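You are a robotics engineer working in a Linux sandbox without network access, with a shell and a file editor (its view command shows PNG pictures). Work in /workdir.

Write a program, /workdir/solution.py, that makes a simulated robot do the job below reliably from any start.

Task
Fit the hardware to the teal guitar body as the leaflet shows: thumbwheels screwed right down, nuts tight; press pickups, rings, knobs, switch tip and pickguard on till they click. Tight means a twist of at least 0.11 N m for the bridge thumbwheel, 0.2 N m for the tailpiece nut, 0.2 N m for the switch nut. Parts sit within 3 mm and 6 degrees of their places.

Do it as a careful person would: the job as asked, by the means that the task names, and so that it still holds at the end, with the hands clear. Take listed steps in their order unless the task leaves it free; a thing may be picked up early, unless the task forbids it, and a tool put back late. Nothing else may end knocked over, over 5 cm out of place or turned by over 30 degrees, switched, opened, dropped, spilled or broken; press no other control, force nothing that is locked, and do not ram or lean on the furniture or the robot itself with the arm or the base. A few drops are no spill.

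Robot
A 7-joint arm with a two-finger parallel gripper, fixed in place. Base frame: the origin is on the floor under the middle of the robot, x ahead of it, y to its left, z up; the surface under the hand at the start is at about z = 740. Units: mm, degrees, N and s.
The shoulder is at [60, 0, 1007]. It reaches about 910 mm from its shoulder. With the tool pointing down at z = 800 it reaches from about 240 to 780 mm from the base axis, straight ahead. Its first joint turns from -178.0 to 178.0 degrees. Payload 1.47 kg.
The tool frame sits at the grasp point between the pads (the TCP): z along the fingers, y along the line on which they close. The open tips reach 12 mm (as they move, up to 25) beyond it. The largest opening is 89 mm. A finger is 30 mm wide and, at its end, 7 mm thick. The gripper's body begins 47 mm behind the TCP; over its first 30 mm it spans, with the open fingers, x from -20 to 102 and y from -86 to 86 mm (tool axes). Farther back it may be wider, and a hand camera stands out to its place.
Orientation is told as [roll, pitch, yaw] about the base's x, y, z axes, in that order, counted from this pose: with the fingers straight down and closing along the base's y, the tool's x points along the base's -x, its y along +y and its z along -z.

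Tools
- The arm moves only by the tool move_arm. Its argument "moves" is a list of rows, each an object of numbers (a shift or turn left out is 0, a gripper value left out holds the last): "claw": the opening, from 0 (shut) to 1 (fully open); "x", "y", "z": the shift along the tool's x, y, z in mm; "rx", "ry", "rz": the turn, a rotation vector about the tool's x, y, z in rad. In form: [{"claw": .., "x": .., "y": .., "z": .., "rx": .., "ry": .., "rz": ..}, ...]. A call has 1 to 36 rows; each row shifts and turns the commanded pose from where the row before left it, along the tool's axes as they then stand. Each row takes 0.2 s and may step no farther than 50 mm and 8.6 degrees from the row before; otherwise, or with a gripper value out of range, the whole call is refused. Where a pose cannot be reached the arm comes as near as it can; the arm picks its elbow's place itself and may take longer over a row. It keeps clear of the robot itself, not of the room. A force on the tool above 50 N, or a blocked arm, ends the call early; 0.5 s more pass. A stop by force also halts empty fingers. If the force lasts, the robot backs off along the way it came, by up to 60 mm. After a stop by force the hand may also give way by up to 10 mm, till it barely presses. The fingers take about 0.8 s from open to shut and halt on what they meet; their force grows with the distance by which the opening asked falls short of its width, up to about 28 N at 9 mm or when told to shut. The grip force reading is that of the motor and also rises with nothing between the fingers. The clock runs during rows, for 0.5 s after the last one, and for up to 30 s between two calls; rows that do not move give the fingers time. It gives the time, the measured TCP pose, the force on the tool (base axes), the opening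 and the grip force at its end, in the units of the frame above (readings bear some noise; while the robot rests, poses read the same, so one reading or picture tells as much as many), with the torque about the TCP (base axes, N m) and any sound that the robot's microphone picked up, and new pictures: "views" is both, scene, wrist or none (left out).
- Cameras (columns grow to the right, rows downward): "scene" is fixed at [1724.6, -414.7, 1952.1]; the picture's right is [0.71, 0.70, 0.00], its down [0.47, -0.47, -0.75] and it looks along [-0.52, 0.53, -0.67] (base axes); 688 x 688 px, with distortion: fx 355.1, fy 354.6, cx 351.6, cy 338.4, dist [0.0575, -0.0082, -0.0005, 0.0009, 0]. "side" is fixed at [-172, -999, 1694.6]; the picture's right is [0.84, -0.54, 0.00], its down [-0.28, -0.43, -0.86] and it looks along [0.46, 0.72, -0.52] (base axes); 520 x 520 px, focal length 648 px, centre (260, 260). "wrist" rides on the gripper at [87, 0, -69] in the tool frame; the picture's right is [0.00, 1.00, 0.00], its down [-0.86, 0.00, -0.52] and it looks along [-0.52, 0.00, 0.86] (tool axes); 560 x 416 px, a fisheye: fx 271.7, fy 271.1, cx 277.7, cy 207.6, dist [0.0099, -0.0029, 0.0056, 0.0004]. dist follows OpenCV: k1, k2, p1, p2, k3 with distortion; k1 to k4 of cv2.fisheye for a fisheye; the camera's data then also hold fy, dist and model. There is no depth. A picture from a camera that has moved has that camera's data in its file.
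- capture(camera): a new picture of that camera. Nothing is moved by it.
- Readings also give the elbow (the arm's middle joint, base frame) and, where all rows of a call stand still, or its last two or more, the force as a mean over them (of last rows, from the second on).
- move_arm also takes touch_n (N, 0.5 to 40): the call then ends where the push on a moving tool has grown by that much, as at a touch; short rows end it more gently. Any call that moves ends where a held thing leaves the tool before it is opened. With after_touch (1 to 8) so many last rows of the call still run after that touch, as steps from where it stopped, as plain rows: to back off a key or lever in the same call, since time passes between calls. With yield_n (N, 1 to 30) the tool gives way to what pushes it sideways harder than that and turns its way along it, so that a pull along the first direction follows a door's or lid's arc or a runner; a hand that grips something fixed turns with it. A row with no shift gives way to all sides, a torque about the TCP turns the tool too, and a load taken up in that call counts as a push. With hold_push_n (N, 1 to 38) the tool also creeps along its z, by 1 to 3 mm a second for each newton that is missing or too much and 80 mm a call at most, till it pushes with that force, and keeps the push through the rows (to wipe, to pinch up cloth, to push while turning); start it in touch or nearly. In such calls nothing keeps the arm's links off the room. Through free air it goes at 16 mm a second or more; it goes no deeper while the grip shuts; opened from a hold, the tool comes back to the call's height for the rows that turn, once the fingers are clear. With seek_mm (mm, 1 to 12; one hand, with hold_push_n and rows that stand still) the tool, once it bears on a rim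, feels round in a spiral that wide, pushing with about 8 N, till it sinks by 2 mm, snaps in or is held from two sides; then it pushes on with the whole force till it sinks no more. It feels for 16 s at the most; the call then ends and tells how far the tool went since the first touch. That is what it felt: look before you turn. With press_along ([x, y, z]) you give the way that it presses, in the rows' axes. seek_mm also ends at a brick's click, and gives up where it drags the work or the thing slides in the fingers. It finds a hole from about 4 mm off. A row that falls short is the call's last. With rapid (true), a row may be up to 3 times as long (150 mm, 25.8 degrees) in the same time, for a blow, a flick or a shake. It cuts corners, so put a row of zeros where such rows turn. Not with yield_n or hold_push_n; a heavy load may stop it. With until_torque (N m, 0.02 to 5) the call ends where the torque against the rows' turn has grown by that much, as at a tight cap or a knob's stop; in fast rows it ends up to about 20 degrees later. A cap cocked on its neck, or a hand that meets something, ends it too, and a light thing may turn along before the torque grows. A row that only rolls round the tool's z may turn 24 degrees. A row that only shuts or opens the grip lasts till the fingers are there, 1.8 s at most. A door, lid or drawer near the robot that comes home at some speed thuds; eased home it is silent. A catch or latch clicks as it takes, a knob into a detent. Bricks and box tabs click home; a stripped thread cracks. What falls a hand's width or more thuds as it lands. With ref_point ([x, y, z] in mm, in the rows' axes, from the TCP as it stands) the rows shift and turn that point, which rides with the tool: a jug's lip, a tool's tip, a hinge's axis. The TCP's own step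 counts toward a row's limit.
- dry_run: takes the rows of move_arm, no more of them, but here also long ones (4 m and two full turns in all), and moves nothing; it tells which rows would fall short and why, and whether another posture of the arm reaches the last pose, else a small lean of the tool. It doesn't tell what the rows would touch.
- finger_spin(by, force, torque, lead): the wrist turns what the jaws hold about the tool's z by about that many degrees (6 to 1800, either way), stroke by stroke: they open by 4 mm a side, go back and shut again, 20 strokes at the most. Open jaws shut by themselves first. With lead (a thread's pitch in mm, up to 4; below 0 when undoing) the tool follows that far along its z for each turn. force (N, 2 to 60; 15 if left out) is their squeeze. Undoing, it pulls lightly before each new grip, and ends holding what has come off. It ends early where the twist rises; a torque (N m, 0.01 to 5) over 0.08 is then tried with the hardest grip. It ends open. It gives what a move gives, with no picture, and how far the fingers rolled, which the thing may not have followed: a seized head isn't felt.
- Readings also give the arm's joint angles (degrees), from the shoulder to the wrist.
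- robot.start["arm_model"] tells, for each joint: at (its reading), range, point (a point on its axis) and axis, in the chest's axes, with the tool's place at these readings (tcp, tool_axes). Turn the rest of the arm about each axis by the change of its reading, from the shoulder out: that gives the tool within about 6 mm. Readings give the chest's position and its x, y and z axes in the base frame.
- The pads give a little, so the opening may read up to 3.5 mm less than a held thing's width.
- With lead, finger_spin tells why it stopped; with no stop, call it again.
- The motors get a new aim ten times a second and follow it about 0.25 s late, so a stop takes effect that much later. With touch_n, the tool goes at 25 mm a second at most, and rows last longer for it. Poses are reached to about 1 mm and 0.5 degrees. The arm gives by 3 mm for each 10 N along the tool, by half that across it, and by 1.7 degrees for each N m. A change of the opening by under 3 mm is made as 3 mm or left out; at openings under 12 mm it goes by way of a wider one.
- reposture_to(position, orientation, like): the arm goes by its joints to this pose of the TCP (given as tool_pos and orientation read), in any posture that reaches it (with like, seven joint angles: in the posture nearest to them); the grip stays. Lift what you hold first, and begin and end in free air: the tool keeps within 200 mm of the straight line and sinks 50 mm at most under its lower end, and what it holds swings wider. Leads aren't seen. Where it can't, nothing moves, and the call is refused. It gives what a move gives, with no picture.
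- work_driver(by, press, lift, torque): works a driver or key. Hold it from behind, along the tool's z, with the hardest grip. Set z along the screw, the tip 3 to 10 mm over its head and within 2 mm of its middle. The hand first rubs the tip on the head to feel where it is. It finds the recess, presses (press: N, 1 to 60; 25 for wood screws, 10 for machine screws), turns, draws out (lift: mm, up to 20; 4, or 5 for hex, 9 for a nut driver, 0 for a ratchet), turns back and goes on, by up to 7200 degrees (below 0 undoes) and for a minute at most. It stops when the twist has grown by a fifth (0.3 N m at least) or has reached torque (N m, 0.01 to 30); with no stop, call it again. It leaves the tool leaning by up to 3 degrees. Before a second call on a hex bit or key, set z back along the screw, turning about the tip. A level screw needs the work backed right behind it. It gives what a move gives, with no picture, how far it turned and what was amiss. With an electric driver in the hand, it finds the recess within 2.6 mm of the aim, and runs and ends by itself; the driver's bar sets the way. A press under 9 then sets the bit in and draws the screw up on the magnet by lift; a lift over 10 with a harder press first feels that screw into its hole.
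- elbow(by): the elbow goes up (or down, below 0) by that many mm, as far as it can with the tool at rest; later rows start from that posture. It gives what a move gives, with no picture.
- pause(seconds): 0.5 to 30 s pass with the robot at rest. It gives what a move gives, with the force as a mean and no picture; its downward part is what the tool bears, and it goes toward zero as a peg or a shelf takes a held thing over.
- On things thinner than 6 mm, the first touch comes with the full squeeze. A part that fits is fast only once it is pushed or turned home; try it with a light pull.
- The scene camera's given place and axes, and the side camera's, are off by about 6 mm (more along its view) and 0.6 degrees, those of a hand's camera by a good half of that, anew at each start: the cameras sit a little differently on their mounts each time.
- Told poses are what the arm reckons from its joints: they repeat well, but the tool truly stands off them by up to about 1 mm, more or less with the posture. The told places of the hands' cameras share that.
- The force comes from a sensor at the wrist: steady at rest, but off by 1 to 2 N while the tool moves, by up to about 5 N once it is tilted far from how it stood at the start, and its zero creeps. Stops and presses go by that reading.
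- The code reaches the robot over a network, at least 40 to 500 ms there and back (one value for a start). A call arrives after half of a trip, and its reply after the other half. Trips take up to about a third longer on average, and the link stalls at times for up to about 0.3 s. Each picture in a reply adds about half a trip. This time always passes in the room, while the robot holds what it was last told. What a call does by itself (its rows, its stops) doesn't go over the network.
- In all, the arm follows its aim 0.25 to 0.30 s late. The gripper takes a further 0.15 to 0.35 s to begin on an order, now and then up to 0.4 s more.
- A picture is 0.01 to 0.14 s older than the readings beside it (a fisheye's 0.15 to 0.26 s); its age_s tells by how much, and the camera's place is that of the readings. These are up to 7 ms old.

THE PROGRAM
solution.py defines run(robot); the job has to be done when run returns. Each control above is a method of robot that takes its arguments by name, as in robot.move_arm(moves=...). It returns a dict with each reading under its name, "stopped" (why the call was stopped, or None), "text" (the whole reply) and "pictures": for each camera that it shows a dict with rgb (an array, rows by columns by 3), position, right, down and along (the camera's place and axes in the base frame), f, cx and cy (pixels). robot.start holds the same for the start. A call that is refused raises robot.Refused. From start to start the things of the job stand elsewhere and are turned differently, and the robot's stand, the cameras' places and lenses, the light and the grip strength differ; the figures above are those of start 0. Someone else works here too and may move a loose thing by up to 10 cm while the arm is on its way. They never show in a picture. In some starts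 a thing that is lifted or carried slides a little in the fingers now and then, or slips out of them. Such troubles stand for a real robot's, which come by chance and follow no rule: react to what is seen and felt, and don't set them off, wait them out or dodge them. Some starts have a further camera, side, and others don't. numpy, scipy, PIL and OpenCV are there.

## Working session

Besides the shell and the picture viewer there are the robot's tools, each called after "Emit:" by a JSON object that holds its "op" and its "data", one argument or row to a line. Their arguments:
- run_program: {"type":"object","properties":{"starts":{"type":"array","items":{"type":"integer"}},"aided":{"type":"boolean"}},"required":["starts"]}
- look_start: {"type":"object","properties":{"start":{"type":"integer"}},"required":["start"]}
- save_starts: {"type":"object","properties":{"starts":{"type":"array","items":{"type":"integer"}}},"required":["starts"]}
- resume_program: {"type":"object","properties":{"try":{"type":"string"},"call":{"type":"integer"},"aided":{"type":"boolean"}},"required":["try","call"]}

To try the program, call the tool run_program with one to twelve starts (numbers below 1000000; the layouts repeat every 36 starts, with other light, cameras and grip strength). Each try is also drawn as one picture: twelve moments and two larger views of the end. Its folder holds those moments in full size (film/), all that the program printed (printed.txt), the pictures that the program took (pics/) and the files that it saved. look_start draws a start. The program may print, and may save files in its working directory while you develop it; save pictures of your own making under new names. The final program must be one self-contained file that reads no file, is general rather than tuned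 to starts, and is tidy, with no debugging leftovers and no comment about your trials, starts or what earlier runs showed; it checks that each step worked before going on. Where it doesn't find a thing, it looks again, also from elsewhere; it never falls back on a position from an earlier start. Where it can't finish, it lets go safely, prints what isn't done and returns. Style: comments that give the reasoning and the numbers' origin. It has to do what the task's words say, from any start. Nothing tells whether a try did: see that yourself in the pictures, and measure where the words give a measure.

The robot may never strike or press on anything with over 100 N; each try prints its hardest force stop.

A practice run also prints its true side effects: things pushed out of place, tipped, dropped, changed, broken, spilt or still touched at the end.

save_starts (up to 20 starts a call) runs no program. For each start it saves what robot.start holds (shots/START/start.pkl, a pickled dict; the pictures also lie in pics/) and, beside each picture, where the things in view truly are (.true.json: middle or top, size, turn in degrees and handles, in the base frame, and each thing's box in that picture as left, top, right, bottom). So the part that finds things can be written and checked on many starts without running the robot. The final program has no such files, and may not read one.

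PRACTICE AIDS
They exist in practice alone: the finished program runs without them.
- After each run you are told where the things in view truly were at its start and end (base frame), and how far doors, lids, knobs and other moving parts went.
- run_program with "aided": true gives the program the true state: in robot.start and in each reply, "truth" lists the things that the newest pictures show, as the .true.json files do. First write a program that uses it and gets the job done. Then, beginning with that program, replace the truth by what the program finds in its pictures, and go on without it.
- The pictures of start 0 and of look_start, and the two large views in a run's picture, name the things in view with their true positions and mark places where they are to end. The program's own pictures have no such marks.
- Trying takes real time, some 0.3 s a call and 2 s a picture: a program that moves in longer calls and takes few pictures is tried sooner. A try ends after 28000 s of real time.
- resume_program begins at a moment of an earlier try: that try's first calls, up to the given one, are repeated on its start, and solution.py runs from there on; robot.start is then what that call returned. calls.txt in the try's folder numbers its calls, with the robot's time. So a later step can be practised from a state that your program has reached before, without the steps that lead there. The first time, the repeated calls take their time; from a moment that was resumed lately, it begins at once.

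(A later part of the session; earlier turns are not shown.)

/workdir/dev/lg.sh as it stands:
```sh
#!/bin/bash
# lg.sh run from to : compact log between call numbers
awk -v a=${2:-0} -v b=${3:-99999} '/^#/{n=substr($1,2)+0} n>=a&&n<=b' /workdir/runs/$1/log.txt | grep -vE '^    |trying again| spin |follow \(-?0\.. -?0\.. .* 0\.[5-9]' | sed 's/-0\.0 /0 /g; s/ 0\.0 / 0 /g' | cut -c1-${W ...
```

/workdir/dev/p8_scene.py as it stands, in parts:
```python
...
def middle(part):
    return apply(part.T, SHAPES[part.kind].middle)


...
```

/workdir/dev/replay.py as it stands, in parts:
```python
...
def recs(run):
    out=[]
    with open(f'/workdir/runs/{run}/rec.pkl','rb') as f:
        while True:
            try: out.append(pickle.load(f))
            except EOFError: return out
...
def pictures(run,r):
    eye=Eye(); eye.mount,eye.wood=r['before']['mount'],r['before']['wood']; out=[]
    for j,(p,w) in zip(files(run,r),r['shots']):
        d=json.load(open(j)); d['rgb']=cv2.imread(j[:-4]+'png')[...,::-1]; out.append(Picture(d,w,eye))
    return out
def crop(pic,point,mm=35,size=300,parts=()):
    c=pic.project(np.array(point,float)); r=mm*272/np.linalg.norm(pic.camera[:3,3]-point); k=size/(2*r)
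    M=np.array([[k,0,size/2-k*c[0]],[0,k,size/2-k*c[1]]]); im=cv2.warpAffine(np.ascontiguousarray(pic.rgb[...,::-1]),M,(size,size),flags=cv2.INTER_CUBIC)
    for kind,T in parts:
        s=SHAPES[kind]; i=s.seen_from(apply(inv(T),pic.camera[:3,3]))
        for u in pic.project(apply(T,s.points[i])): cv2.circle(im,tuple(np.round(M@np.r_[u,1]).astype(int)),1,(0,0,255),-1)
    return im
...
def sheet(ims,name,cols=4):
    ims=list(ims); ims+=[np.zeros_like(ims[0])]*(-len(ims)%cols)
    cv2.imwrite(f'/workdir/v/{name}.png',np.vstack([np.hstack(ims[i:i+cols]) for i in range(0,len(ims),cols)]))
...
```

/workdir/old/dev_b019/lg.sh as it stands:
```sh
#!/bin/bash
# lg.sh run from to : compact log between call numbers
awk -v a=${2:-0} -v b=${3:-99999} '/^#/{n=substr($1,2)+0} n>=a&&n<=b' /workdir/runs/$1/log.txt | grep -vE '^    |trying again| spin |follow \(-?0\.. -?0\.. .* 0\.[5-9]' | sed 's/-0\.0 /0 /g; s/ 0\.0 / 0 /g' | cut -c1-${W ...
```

```bash
cd /workdir/dev; cat p9_job.py
```

```text
from p8_scene import *

# A place on the body. z: height of the part's underside when it is home; on: that height once it is on its post or
# in its cavity, before any screwing or pressing; entry: the highest that it can catch on the way down.
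Seat = collections.namedtuple("Seat", "kind at yaws z on entry how")
ANY, BOTH = range(0, 360, 30), (0, 180)
STEPS = ([Seat("thumbwheel", at, ANY, 3, 6.3, 22, "screw") for at in POSTS]
         + [Seat("tailpiece", (0, 123), BOTH, 2.5, 2.5, 22, "lay"), Seat("bridge", (0, 73), BOTH, 11, 11, 22, "lay")]
         + [Seat("tailpiece nut", at, ANY, 9.5, 17, 22, "screw") for at in STUDS]
         + [Seat(kind + " pickup", (0, y), BOTH, -11.7, -10.3, 0, "press")
            for kind, (y, _) in zip(("bridge", "middle", "neck"), CAVITIES)]
         + [Seat("ring", (0, y), BOTH, 0.5, 2, 15.3, "press") for y, _ in CAVITIES[::2]]
         + [Seat("control plate", (-94, 49), (90,), 0, 0, 26, "lay"), Seat("switch nut", SWITCH, ANY, 3, 9, 26, "screw")]
         + [Seat("knob", at, ANY, 5.7, 8, 17.5, "press") for at in POTS]
         + [Seat("switch tip", SWITCH, ANY, 17.5, 23, 26, "press"), Seat("pickguard", (-79, -93), (90,), 8.8, 10, 21, "press")])
# The twist asked for (N m), and the height of the fingertips while they turn: clear of the body, plate or tailpiece.
SCREWS = {"thumbwheel": (0.11, 3.0), "tailpiece nut": (0.2, 19.8), "switch nut": (0.2, 4.8)}


def seat_pose(seat, z, yaw=None):
    return pose((*seat.at, z), turn(Z, seat.yaws[0] if yaw is None else yaw))


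class Job:
    def __init__(self, robot):
        self.arm = Arm(robot)
        self.scene = Scene(self.arm)
        self.kind = self.grasp = self.H = None   # the part in hand, the grasp, and the part's pose in the tool frame
        self.source = None                       # the tool's pose when it took that part
        self.brought = False                     # whether the part may be on its seat by now
        self.looks = 0

    def reachable(self, T):
        """Whether the arm gets to a tool pose, and back from it, well inside its joints' ranges."""
        q = None
        for near in (T, T @ pose(-25 * Z), shifted(T, 30 * Z)):
            q = self.arm.posture(near, q)
            if q is None or abs(q[6]) > 165 or abs(q[4]) > 120 or not 15 < q[3] < 168:
                return False
        return True

    def plan(self, part, targets, leans, least_bite):
        """The best grasp that suits both the part as it lies and one of the targets, which are (pose, extra cost)."""
        P, best, most = part.T, None, 30.0
        here, there = self.scene.obstacles(middle(part), part), self.scene.obstacles(targets[0][0][:3, 3], part)
        options = [(min(g.slant(P, D) + extra for D, extra in targets), g) for g in grasps(part.kind, P, leans)]
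        for least, g in sorted(options, key=lambda option: option[0]):
            if least + 0.4 >= most:
                break
            # The fingers open by 8 mm more than the part's width, or by 4 where room is short.
            wide, narrow = g.room(P, here, 8), g.room(P, here, 4)
            (_, bite, _), (_, tight_bite, _) = g.best(wide, 8), g.best(narrow, 4)
            room, play = (wide, 8) if bite > min(tight_bite - 0.5, 5) else (narrow, 4)
            h, bite, cost = g.best(room, play)
            if bite < least_bite or least + cost >= most or not self.reachable(P @ h.G @ pose((0, 0, -8))):
                continue
            for D, extra in targets:
                if g.slant(P, D) + extra + cost < most:
                    h, bite, both = g.best(np.minimum(room, g.room(D, there, 4)), play)
                    total = g.slant(P, D) + extra + both
                    if bite >= least_bite and total < most and self.reachable(D @ h.G) and self.reachable(P @ h.G):
                        best, most = (h, D), total - 0.02
        if best:  # dev
            note("plan", part.kind, most, best[0].holds()[0], best[0].play, P @ best[0].G, best[1] @ best[0].G)
        return best

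    def locate(self, kind):
        """A loose part of this kind, seen from close by; looks over the bench again when it isn't where it was."""
        scene = self.scene
        for attempt in range(4):
            if attempt or scene.stale:
                wanted = collections.Counter(s.kind for s in STEPS) - collections.Counter(kind for kind, _ in scene.fitted)
                scene.survey(wanted, self.looks)
                self.looks += 1
            # One that lies on the body goes first, since it is in the way there.
            for part in sorted((p for p in scene.loose if p.kind == kind), key=lambda p: middle(p)[2] < TOP - 10):
                scene.loose = [p for p in scene.loose if p is not part]
                found = scene.close_look(part)
                if found:
                    scene.loose.insert(0, found)
                    return found
        raise Lost(f"no loose {kind} is found")

    def pick(self, part, grasp):
        arm, kind, T = self.arm, part.kind, part.T @ grasp.G
        arm.grip(grasp.width + grasp.play)
        arm.travel(T @ pose(-25 * Z))
        pic = arm.look()
        still = fit([pic], SHAPES[kind], part.T, (4, 3, 2, 2), (1, 1, 0.5, 2, 2, 2))
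        note("still", inv(part.T) @ still.T, still.quality)
        if still.quality < 0.45 * part.quality:
            raise Trouble(f"the {kind} is no longer where it was")
        arm.settle(T @ pose(-25 * Z))
        short = arm.feel(T)
        if grasp.holds()[0] < 4.5 and short < 1.5 and kind not in STILTS:
            # A shallow hold needs the last millimetre: the tips go down till they touch.
            arm.feel(shifted(T, -2 * Z), step=1, force=2)
            arm.shift(0.3 * Z)
        planned, grasp = grasp, Grasp(inv(part.T) @ arm.T, grasp.width, grasp.faces, play=grasp.play)
        note("down", short, grasp.holds()[0], arm.force)
        if short > 2 and grasp.holds()[0] < min(0.6 * planned.holds()[0], 4):
            self.scene.bumps.append((fingertips(round(arm.width)), arm.T))
            raise Trouble(f"the fingers don't get round the {kind}")
        arm.grip(0)
        note("gripped", arm.width)
        if not -3.5 < arm.width - grasp.width < 2.5:
            arm.grip(grasp.width + grasp.play)
            raise Trouble(f"the fingers didn't close on the {kind}'s sides")
        self.scene.loose = [p for p in self.scene.loose if p is not part]
        self.kind, self.grasp, self.source, arm.held, arm.clicked = kind, grasp, arm.T, arm.width, False
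        # The pads draw the part into their middle and square to their faces.
        H = inv(grasp.G)
        self.take_up(shifted(H, -apply(H, grasp.faces.mean((0, 1)))[1] * Y))
        if arm.feel(shifted(arm.T, 25 * Z), step=10, force=8) > 10:
            self.release(grasp.play)
            raise Trouble(f"the {kind} is stuck")

    def take_up(self, H):
        self.H, self.arm.load = H, apply(H, SHAPES[self.kind].points)

    def check_hand(self, pic):
        """Fits the held part; it can slide and turn only in the plane of the pads."""
        shape, T, axes = SHAPES[self.kind], pic.tool @ self.H, pic.tool[:3, :3]
        found = fit([pic], shape, T, (4, 3, 2, 2), (1, 0.4, 0.4, 0.3, 0.5, 0.7), axes)
        tries = [fit([pic], shape, shifted(T, axes @ shift), (8, 6, 4, 3, 2, 2), (4, 0.4, 4, 0.3, 8, 0.7), axes)
                 for shift in ((0, 0, 0), (0, 0, 4), (4, 0, 0), (-4, 0, 0))]
        slid = max(tries, key=lambda f: f.quality)
        note("hand", self.kind, inv(T) @ found.T, found.quality, inv(T) @ slid.T, slid.quality, "TRUTH", T)
        found = slid if slid.quality > 1.3 * found.quality + 0.05 else found
        if found.quality < 0.2:
            raise Trouble(f"the {self.kind} isn't seen where the fingers took it")
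        self.take_up(inv(pic.tool) @ found.T)

    def release(self, play):
        self.arm.let_go()
        self.arm.grip(self.grasp.width + play)

    def withdraw(self):
        self.arm.move(self.arm.T @ pose(-25 * Z), step=10)

    def set_down(self, T, play):
        """Lowers the held part, with the tool going to T, till it touches, and lets go."""
        arm = self.arm
        arm.travel(shifted(T, 15 * Z))
        arm.feel(shifted(T, -4 * Z), step=2, force=2)
        self.scene.loose.insert(0, Part(self.kind, arm.T @ self.H, 1, 1, 1))
        self.brought = False
        self.release(play)
        self.withdraw()

    def regrasp(self, part):
        """Stands a part that leans, lies or can't be held well upright on the bare bench, or gets it one step nearer to that.

        Returns whether there was a way to take it.
        """
        spot, shape = self.scene.clearing(), SHAPES[part.kind]
        up = part.T[:3, :3].T @ Z
        tilt, side = angle(up, Z), unit(up * (1, 1, 0)) if abs(up[2]) < 0.995 else Y
        # Each choice lists the part's directions that may point up, with their costs. A part that is let go
        # within 12 degrees of upright settles by itself.
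        choices = [[(Z, 0)] + [(turn(np.cross(Z, side), 12) @ Z, 1.5)] * (tilt > 45)]
        if tilt > 45 and part.kind in ROUND:
            choices.append([(side, 0)])
        elif tilt > 45:
            if part.kind in ("bridge", "tailpiece"):
                choices.append([(X, 0), (-X, 0)])
            choices.append([(Y, 0), (-Y, 0)])
        # Merely moving the part is no gain if it lies in the open already.
        moves_only = [any(top @ up > 0.97 for top, _ in choice) and tilt > 45 and np.linalg.norm(middle(part) - spot) < 70 for choice in choices]
        for least_bite, (choice, idle) in itertools.product((2.8, 1.8, 0.8), zip(choices, moves_only)):
            turns = [(turn(Z, yaw) @ align(top, Z), extra) for top, extra in choice for yaw in ANY]
            targets = [(pose(spot - (R @ shape.middle) * (1, 1, 0) - (shape.points @ R[2]).min() * Z, R), extra) for R, extra in turns]
            plan = not (idle and least_bite > 1) and self.plan(part, targets, range(-180, 180, 5), least_bite)
            if plan:
                self.pick(part, plan[0])
                self.set_down(plan[1] @ inv(self.H), 10)
                return True
        return False

    def sweep(self, part):
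        """Slides a part that is hemmed in to where there is more room, with the edge of the shut fingers.

        Returns whether there was a lane for that.
        """
        arm, scene, centre = self.arm, self.scene, middle(part)
        corners, chart = apply(part.T, SHAPES[part.kind].points), scene.heights(part)
        level = corners[:, 2].min() + 3
        room = np.minimum(ndimage.distance_transform_edt(chart < level) * CELL, 55)
        points, fingers = np.dstack([GRID, chart])[chart > level], Grasp(np.eye(4), 0, None)
        best, most = None, read(room, centre) + 8
        for yaw, side in itertools.product(range(0, 360, 15), (0, -3, 3, -6, 6)):
            R = tool_axes(yaw)
            # The camera trails or leads, whichever the wrist allows; the fingers, 30 mm wide, come down 4 mm behind the part.
            for way in (R[:, 0], -R[:, 0]):
                start = np.r_[centre[:2], level + finger_reach(0)] + side * R[:, 1] + (((corners - centre) @ way).min() - 19) * way
                for length in range(0, 301, 20):
                    T, there = pose(start + length * way, R), centre + (length - 4) * way
                    near = points[np.abs(points[:, :2] - T[:2, 3]).max(1) < 160]
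                    if not 330 < there[0] < 780 or abs(there[1]) > 600 or fingers.room(T, near, 0)[len(SIDES) // 2] < 0:
                        break
                    gain = read(room, there) - length / 20 - abs(side) / 3
                    if gain > most and self.reachable(T) and self.reachable(pose(start, R)):
                        best, most = (pose(start, R), T), gain
        note("sweep", part.kind, most, *(best or ()))
        if best is None:
            return False
        start, end = best
        arm.grip(0)
        arm.travel(shifted(start, 25 * Z))
        if arm.feel(start) > 2:
            scene.bumps.append((fingertips(0), arm.T))
            raise Trouble(f"the fingers don't get behind the {part.kind}")
        arm.feel(end, force=6)
        moved = (arm.T[:3, 3] - start[:3, 3]) * (1, 1, 0)
        scene.loose[0] = part._replace(T=shifted(part.T, moved - 4 * unit(moved)))
        arm.move(shifted(arm.T, -3 * unit(moved)), shifted(arm.T, 25 * Z - 3 * unit(moved)), step=10)
        return True

    def make_room(self, part):
        """For a part that can't be taken: moves a neighbour away, or slides the part into the open."""
        scene, core = self.scene, apply(part.T, SHAPES[part.kind].core)
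        near = [p for p in scene.loose[1:] if p.kind not in STILTS and cdist(core, apply(p.T, SHAPES[p.kind].core)).min() < 25]
        if not self.sweep(part):
            for other in near:
                scene.loose = [other] + [p for p in scene.loose if p is not other]
                if self.regrasp(self.locate(other.kind)):
                    return
            # A new look may tell the pose better, and another part of the kind may go first.
            scene.loose, scene.bumps = sorted(scene.loose, key=lambda p: p is part), []
            raise Trouble(f"the {part.kind} can't be taken as it lies")

    def fetch(self, seat):
        """Takes the part for a seat, held so that it can go on; returns the pose on the body to bring it to."""
        for attempt in range(6):
            part, B = self.locate(seat.kind), self.scene.B
            shape = SHAPES[seat.kind]
            level = flat(part.T, shape.middle)
            # A fit tells heights to about 2 mm, so a lesser slope is taken for none.
            if np.abs(apply(level, shape.points) - apply(part.T, shape.points))[:, 2].max() < 2.2:
                part = self.scene.loose[0] = part._replace(T=level)
                drops = (0, 2, 4, 6, 8) if seat.kind == "control plate" else (0,)
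                z = seat.z if seat.how == "press" else seat.on
                targets = [(B @ seat_pose(seat, z + drop, yaw), drop / 4) for yaw in seat.yaws for drop in drops]
                thin = seat.kind in STILTS
                plan = self.plan(part, targets, range(-55, 56, 5) if thin else (0,), 1.5 if thin or attempt else 2.8)
                if plan:
                    self.pick(part, plan[0])
                    return inv(B) @ plan[1]
            if not self.regrasp(part):
                self.make_room(part)
        raise Trouble(f"the {seat.kind} doesn't come to stand upright")

    def height(self):
        """Height of the held part's underside over the body."""
        return (inv(self.scene.B) @ self.arm.T @ self.H)[2, 3]

    def put_on(self, seat, D):
        """Lowers the held part onto its post or into its cavity, to the pose D on the body."""
        arm, scene = self.arm, self.scene
        goal = max(D[2, 3], seat.on)
        caught = goal + min(2.5, (seat.entry - goal) / 2)

        def tool_at(z):
            return scene.B @ shifted(D, (z - D[2, 3]) * Z) @ inv(self.H)

        arm.travel(tool_at(seat.entry + 10))
        for _ in range(3):
            pic = arm.look()
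            self.check_hand(pic)
            if not scene.follow_body([pic], [(SHAPES[seat.kind], pic.tool @ self.H)]):
                scene.find_body()
                arm.travel(tool_at(seat.entry + 10))
                continue
            if not self.reachable(tool_at(goal)) or angle(tool_at(goal)[:3, 2], -Z) > angle(self.source[:3, 2], -Z) + 25:
                break
            arm.move(tool_at(seat.entry + 10), tool_at(seat.entry + 4), step=5)
            arm.settle(tool_at(seat.entry + 4))
            arm.feel(tool_at(goal - (2 if D[2, 3] <= seat.on else 0)), step=2)
            note("touch", inv(scene.B) @ arm.T @ self.H, arm.force)
            if self.height() > caught and not arm.clicked:
                down = arm.T[:3, :3].T @ -Z
                arm.call("move_arm", moves=[{}] * 3, hold_push_n=6, seek_mm=3, press_along=down.tolist())
                note("seek", inv(scene.B) @ arm.T @ self.H, arm.force)
            if self.height() < caught or arm.clicked:
                return
            arm.shift((seat.entry + 10 - self.height()) * Z, step=5)
        raise Trouble(f"the {seat.kind} doesn't go on")

    def screw(self, seat):
        """Spins the part down its thread and on to a twist well over the one asked for.

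        Returns whether it took the whole thread's turns, at 270 degrees a millimetre or more, to get there.
        """
        arm, B, (needed, tips) = self.arm, self.scene.B, SCREWS[seat.kind]
        width = HOLDS[seat.kind][0][1]
        R = arm.T[:3, :3] if arm.held else tool_axes(180 + arm.azimuth(apply(B, (*seat.at, 0))))
        T = pose(apply(B, (*seat.at, tips + finger_reach(width))), align(R[:, 2], -B[:3, 2]) @ R)
        if arm.held:
            self.release(8)
        else:
            arm.grip(width + 8)
            arm.travel(shifted(T, 25 * Z))
        if arm.feel(T, step=2) > 3:
            raise Trouble(f"the fingers don't get round the {seat.kind}")
        arm.settle(T)
        # A call ends after about a minute, and a nut needs some 2300 degrees. Fingers that have rolled far more
        # than that are slipping, so the margin of twist is then made smaller.
        rolled = 0.0
        while rolled < 5000:
            reply = arm.call("finger_spin", by=1800, force=15, torque=needed + float(np.interp(rolled, (2800, 4200), (0.07, 0.01))), lead=0.1)
            rolled += max(abs(reply["fingers rolled"]), 100)
            note("spin", arm.T[:3, 3] - T[:3, 3])
            # The fingers end some 10 mm wider than what they held; a bare post would resist, too.
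            if arm.width < width + 4:
                raise Trouble(f"the {seat.kind} isn't between the fingers")
            if "torque asked for" in str(reply["stopped"]):
                self.withdraw()
                return rolled > 270 * (seat.on - seat.z)
        self.turn_down(seat, "doesn't get tight")

    def turn_down(self, seat, why):
        """Gives up a part on its seat, so that it is taken off again; one with two like faces is then tried the other way up."""
        T = self.scene.B @ seat_pose(seat, seat.z)
        self.scene.loose.insert(0, Part(seat.kind, turned_over(seat.kind, T) if seat.kind in TWO_FACED else T, 1, 1, 1))
        self.brought = False
        raise Trouble(f"the {seat.kind} {why}")

    def push(self, most):
        """Presses straight down, harder step by step, till a click; then unloads.

        The arm gives by about 0.5 mm a newton and bends outward as it does, so each step also takes back the side force.
        """
        arm, start, rest = self.arm, self.arm.T, self.arm.force
        given = np.zeros(3)
        for _ in range(40):
            load = arm.force - rest
            if arm.clicked or load[2] > most or given[2] < -35:
                break
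            step = np.r_[np.clip(0.15 * load[:2], -0.6, 0.6), -np.clip((most + 0.7 - load[2]) / 2.2, 0.4, 2)]
            given += step
            if arm.call("move_arm", moves=[dict(zip("xyz", (step @ arm.T[:3, :3]).tolist())), {}, {}])["stopped"]:
                given[:] = 0
                break
        note("push", arm.T[:3, 3] - start[:3, 3], arm.force - rest, arm.clicked)
        back = (start[:3, 3] - arm.T[:3, 3]) * (0, 0, -1) - given
        arm.call("move_arm", moves=[dict(zip("xyz", (back @ arm.T[:3, :3] / 4).tolist()))] * 4 + [{}] * 2)

    def push_top(self, seat, z, most):
        """Presses with the fingertips on a part whose underside is at the height z.

        A ring clicks only if it is pressed on both sides, so there the fingers straddle the pickup, 1 mm off it.
        """
        arm, top, width = self.arm, SHAPES[seat.kind].points[:, 2].max(), 40 * (seat.kind == "ring")
        T = self.scene.B @ pose((*seat.at, z + top + finger_reach(width)), tool_axes(180))
        arm.travel(shifted(T, 15 * Z))
        arm.grip(width)
        arm.settle(shifted(T, 15 * Z))
        arm.feel(shifted(T, -4 * Z), step=2, force=2)
        self.push(most)
        if width:
            arm.grip(width + 6)   # under load they close on the pickup, and would pull it out
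        self.withdraw()

    def press(self, seat):
        """Presses the part home: small ones first in the grip, which keeps them straight and bears some 25 N."""
        arm = self.arm
        if seat.kind in ROUND:
            self.push(44)
        self.release(4)
        self.withdraw()
        for _ in range(2):
            if not arm.clicked:
                self.push_top(seat, seat.on, 47)
        if not arm.clicked:
            self.turn_down(seat, "doesn't click")
        return True

    def lay(self, seat):
        """Lets the part down on its posts; one that has stuck on them gets a light push."""
        if self.arm.held:
            self.release(4)
            self.withdraw()
        else:
            self.push_top(seat, seat.z + 4, 8)

    def inspect(self, seat):
        """The part that is seen at a seat, or None, and how far it is above home (infinitely if it lies askew)."""
        scene, shape = self.scene, SHAPES[seat.kind]
        pics = self.arm.orbit(apply(scene.B, (*seat.at, seat.z + shape.middle[2])))
        if not scene.follow_body(pics, [(shape, scene.B @ seat_pose(seat, seat.z))]):
            scene.find_body()
            pics = self.arm.orbit(apply(scene.B, (*seat.at, seat.z + shape.middle[2])))
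        levels = np.unique(np.r_[np.arange(seat.z, seat.entry + 1, 3), seat.on, seat.entry])
        fits = [fit(pics, shape, scene.B @ seat_pose(seat, z), (4, 3, 2, 2), (3, 3, 3, 5, 5, 5), others=scene.assembly()) for z in levels]
        part = max((judge(pics, seat.kind, found) for found in fits), key=lambda p: p.merit)
        off = inv(scene.B @ seat_pose(seat, seat.z)) @ part.T
        note("inspect", seat.kind, off, part.quality, part.hue)
        if part.quality < 0.38 or part.hue < 0.3:
            return None, np.inf
        # A round part is too small for its tilt to be told; of a long one the higher end counts.
        length = 0 if seat.kind in ROUND else shape.points[:, 0].max()
        centred = np.hypot(*off[:2, 3]) + abs(off[1, 0]) * length < 3
        return part, off[2, 3] + abs(off[2, 0]) * length if centred else np.inf

    def clear_hand(self):
        """After trouble: puts back what the hand holds, and draws the open fingers away."""
        arm = self.arm
        if arm.held:
            try:
                self.set_down(self.source, self.grasp.play)
            except Trouble as trouble:
                print(trouble)
        if arm.held:
            self.release(8)
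        if arm.lowest(arm.T) < CRUISE - 15:
            self.withdraw()

    def fit_part(self, seat):
        """Works on a seat till its part is felt, heard or seen to be home."""
        scene, worked, self.brought = self.scene, False, False
        for attempt in range(10):
            try:
                self.clear_hand()
                part, above = self.inspect(seat) if self.brought else (None, np.inf)
                if above < 2 and (worked or seat.how == "press" and self.arm.clicked):
                    break
                # What is on its thread is screwed on, and what has stuck on its posts gets a push. Anything else is taken afresh.
                highest = {"screw": seat.on + 2, "lay": seat.entry - 3 if attempt % 3 else 0, "press": -np.inf}[seat.how]
                if seat.z + above >= highest:
                    scene.loose[:0] = [part] if part else []
                    scene.stale |= self.brought and not part
                    self.brought = False
                    D = self.fetch(seat)
                    self.brought = True
                    self.put_on(seat, D)
                worked = False
                if getattr(self, seat.how)(seat):
                    break
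                worked = True
            except Lost:
                raise
            except Trouble as trouble:
                print(f"{trouble}; trying again")
                note("TROUBLE", trouble)
                worked = False
                scene.stale |= isinstance(trouble, Slip) or attempt >= 2
        else:
            raise Trouble(f"the {seat.kind} doesn't get home")
        scene.fitted.append((seat.kind, seat_pose(seat, seat.z)))
        scene.bumps = []

    def assemble(self):
        scene = self.scene
        if scene.B is None:
            scene.find_body()
        for seat in STEPS[len(scene.fitted):]:
            note("=====", seat.kind, self)
            self.fit_part(seat)

    def park(self):
        """Empty, open and well away from the work."""
        self.clear_hand()
        self.arm.travel(pose((400, 0, 1000), tool_axes(180)))
        self.arm.grip(WIDEST)


def run(robot):
    job = Job(robot)
    for stage in (job.assemble, job.park):
        try:
            stage()
        except Trouble as trouble:
            print(f"Stopped: {trouble}.")
    left = [seat.kind for seat in STEPS[len(job.scene.fitted):]]
    print("Not fitted: " + ", ".join(left) + "." if left else "All the hardware is fitted.")
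```

```bash
cd /workdir; ls runs/021_start468 | head -30; for r in 468 470 475; do echo == $r; grep -n "" runs/021_start$r/all.txt | awk '{for(i=1;i<=NF;i++) if($i ~ /^p=\[/){x=substr($i,4);y=$(i+1);z=$(i+2); sub(/\]/,"",z); if ((y>560||y<-560) && z<800) print $0}}' | cut -c1-170 | awk 'NR%6==1' | head -14; done
```

```text
all.txt
calls.txt
film
film.png
index.pkl
log.txt
pics
printed.txt
rec.pkl
solution.py
state0010.pkl
state0110.pkl
state0554.pkl
state0605.pkl
state0918.pkl
state1057.pkl
state1147.pkl
state1311.pkl
state1465.pkl
state1592.pkl
state1849.pkl
state1976.pkl
state2372.pkl
state2509.pkl
state2623.pkl
state2797.pkl
state3003.pkl
state3959.pkl
== 468
2182:#3021 t5597 move_arm n=8 touch_n=3.0 p=[490.4 609.5 783.5] o=[11.5 6.7 -86.2] F=[-0.9 0.8 0.5] w=24.1 stopped in row 7: the force on the tool changed by as much a
2245:#3113 t5754 move_arm n=3  p=[479.2 604.1 799.9] o=[0.0 -30.5 -2.6] F=[-0.1 1.4 -0.6] w=20.1 
== 470
2024:#2740 t4084 move_arm n=16 touch_n=4 p=[463.1 603.0 789.6] o=[0.2 57.2 179.7] F=[-2.7 -0.6 1.8] w=19.2 
2030:#2747 t4093 move_arm n=3 touch_n=2 p=[484.9 602.1 773.8] o=[0.3 57.2 179.7] F=[-2.5 -0.7 2.2] w=19.2 
== 475
```

View /workdir/start0/pics/000_scene.png

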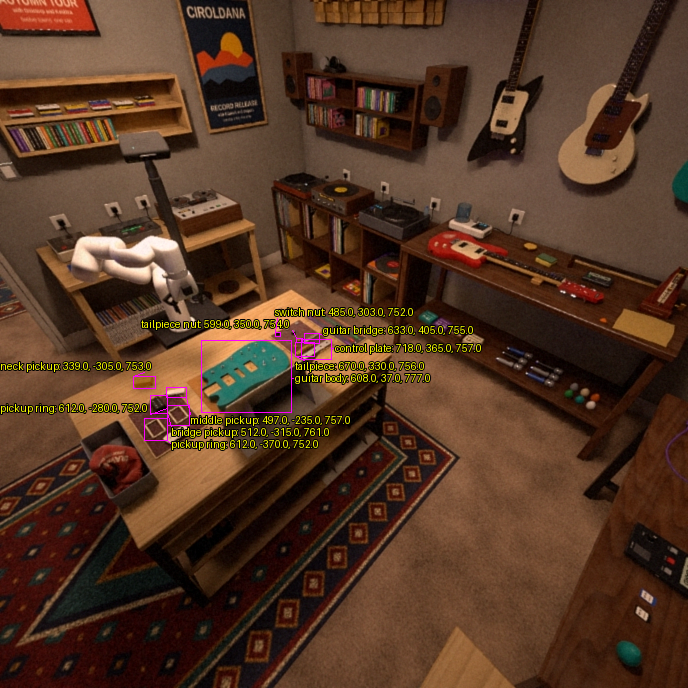

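```bash
cd /workdir; W=200 dev/lg.sh 021_start468 2990 3130; echo; W=200 dev/lg.sh 021_start470 2700 2760; echo; grep -n "" runs/021_start475/all.txt | awk '{for(i=1;i<=NF;i++) if($i ~ /^p=\[/){x=substr($i,4);y=$(i+1);z=$(i+2); sub(/\]/,"",z); if ((y+0>500||y+0<-500) && z+0<820) print $0}}' | cut -c1-170 | awk 'NR%4==1' | head
```

```text
#2996 t5543 survey 
#2996 t5543 truth knob [518, 116, 800] tilt 0; [528, 202, 793] tilt 0
#2996 t5543 FAILED knob no loose knob is found
#3003 t5564 lost at [528, 202, 793] tilt 0
#3003 t5564 ===== switch tip real 9325 cpu 807 MB 296
#3011 t5576 close switch tip (485.5 602.2 751.8 78.8 3.1 91.8) 0.48 0.83 known 0.38 0.70
#3011 t5576   MISMATCH [627, 293, 754] tilt 90 (array([495., 603., 754.]), 79)
#3011 t5576 plan switch tip 2.54 [3.1] 4 (490.1 609.4 778.6 168.8 -6.7 93.8) (355.2 50.3 771.3 180.0 -6.8 63.2)
#3017 t5590 still (-0.5 0.1 0.1 0.4 1.1 0.0) 0.59
#3022 t5598 down 5.01 [0.0] [-0.5 0.2 0.6]
#3022 t5598 TROUBLE the fingers don't get round the switch tip
#3032 t5613 close switch tip (486.0 603.4 752.3 79.6 -3.7 87.1) 0.50 0.83 known 0.49 0.83
#3032 t5613   MISMATCH [627, 293, 754] tilt 90 (array([496., 603., 754.]), 80)
#3032 t5613 sweep switch tip 20.00
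#3032 t5613 TROUBLE the switch tip can't be taken as it lies
#3041 t5629 close switch tip (485.9 603.3 754.0 87.8 -9.5 88.2) 0.56 0.85 known 0.55 0.84
#3041 t5629   MISMATCH [627, 293, 754] tilt 90 (array([496., 603., 754.]), 88)
#3041 t5629 plan switch tip 1.27 [5.6] 8 (495.0 601.3 776.0 177.8 -4.5 88.0) (350.9 42.7 767.6 180.0 -4.6 50.4)
#3047 t5644 still (-0.2 0.1 -0.3 0.6 0.8 -0.0) 0.60
#3054 t5655 down 4.65 [1.1] [-0.6 -0.6 3.6]
#3054 t5655 TROUBLE the fingers don't get round the switch tip
#3098 t5717 survey 
#3098 t5717 truth knob [518, 116, 800] tilt 0; [528, 202, 793] tilt 0
#3106 t5737 close switch tip (486.4 603.7 753.5 89.4 -11.9 87.4) 0.46 0.86 known 0.46 0.86
#3106 t5737   MISMATCH [627, 293, 754] tilt 90 (array([496., 603., 754.]), 89)
#3106 t5737 plan switch tip 3.40 [3.0] 8 (491.2 603.5 778.6 180.0 30.6 177.3) (351.0 4.8 771.0 180.0 30.0 78.1)
#3112 t5752 still (-0.1 0.2 0.5 -0.7 0.3 -0.0) 0.44
#3118 t5763 down 0.35 [4.1] [0.0 1.2 -0.4]
#3119 t5765 gripped 11.20

#2727 t4052 survey 
#2727 t4052 truth switch tip [566, 47, 790] tilt 90
#2735 t4070 close switch tip (512.0 601.2 752.1 81.9 13.0 -92.3) 0.43 0.96 known 0.40 0.96
#2735 t4070   MISMATCH [566, 47, 790] tilt 90 (array([502., 601., 754.]), 82)
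#2735 t4070 plan switch tip 4.66 [3.6] 8 (484.6 601.5 775.4 -180.0 -57.1 -0.5) (347.6 18.8 770.4 180.0 25.0 103.1)
#2741 t4084 still (0 0 0 0 -0.1 -0.0) 0.48
#2748 t4095 down 0.90 [4.8] [-2.7 -0.6 2.0]
#2749 t4097 gripped 11.20

2471:#3533 t5591 move_arm n=14 touch_n=4 p=[554.9 502.6 800.4] o=[0.2 -3.4 -179.2] F=[1.4 -1.8 1.3] w=21.2 
2475:#3538 t5598 move_arm n=8 touch_n=3.0 p=[553.3 503.0 774.7] o=[-0.2 -3.4 -178.6] F=[1.3 -1.8 1.4] w=21.2 
```

```bash
cd /workdir/dev; cat > /tmp/a.py <<'E'
from replay import *
ims=[]
for run,n in (('021_start468',3011),('021_start470',2735),('021_start475',3528)):
    rs=[r for r in recs(run) if r['what']=='close' and abs(r['n']-n)<8]
    r=rs[0]; pics=pictures(run,r); P=Part(*r['result'])
    print(run,r['n'],middle(P),P.quality,P.hue, r['before']['B'][:3,3])
    ims.append(cv2.resize(np.ascontiguousarray(pics[1].rgb[...,::-1]),(540,400)))
    ims.append(cv2.resize(crop(pics[1],middle(P),60,400,[(P.kind,P.T)]),(540,400)))
sheet(ims,'cords',2)
E
python /tmp/a.py 2>&1 || PYTHONPATH=. python /tmp/a.py
```

```text
Traceback (most recent call last):
  File "/tmp/a.py", line 1, in <module>
    from replay import *
ModuleNotFoundError: No module named 'replay'Traceback (most recent call last):
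  File "/tmp/a.py", line 1, in <module>
    from replay import *
  File "/workdir/dev/replay.py", line 2, in <module>
    from harness import *
  File "/workdir/dev/harness.py", line 4, in <module>
    from p9_job import *
  File "/workdir/dev/p9_job.py", line 1, in <module>
    from p8_scene import *
  File "/workdir/dev/p8_scene.py", line 1, in <module>
    from p7_find import *
  File "/workdir/dev/p7_find.py", line 1, in <module>
    from p6_grasp import *
  File "/workdir/dev/p6_grasp.py", line 1, in <module>
    from p5_arm import *
  File "/workdir/dev/p5_arm.py", line 1, in <module>
    from p4_parts import *
  File "/workdir/dev/p4_parts.py", line 1, in <module>
    from p3_pic import *
  File "/workdir/dev/p3_pic.py", line 1, in <module>
    from p2_shape import *
  File "/workdir/dev/p2_shape.py", line 1, in <module>
    from p1_geom import *
  File "/workdir/dev/p1_geom.py", line 6, in <module>
    import cv2
ModuleNotFoundError: No module named 'cv2'
```

View /workdir/v/cords.png

```text
The path /workdir/v/cords.png does not exist. Please provide a valid path.
```

```bash
cd /workdir/dev; echo $PYTHONPATH; which python; python - < /tmp/a.py; nproc; free -g
```

```text
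/bin/python
021_start468 3011 [495.29 602.62 753.75] 0.47886438301550954 0.8340649008750916 [611.7   38.26 783.97]
021_start470 2735 [502.14 601.32 753.52] 0.4311827627023683 0.9629809260368347 [613.01  24.98 784.22]
021_start475 3528 [546.09 502.59 754.05] 0.49493602880355064 0.8689245581626892 [659.46 -74.92 784.32]
2
               total        used        free      shared  buff/cache   available
Mem:               3           0           3           0           0           3
Swap:              0           0           0
```

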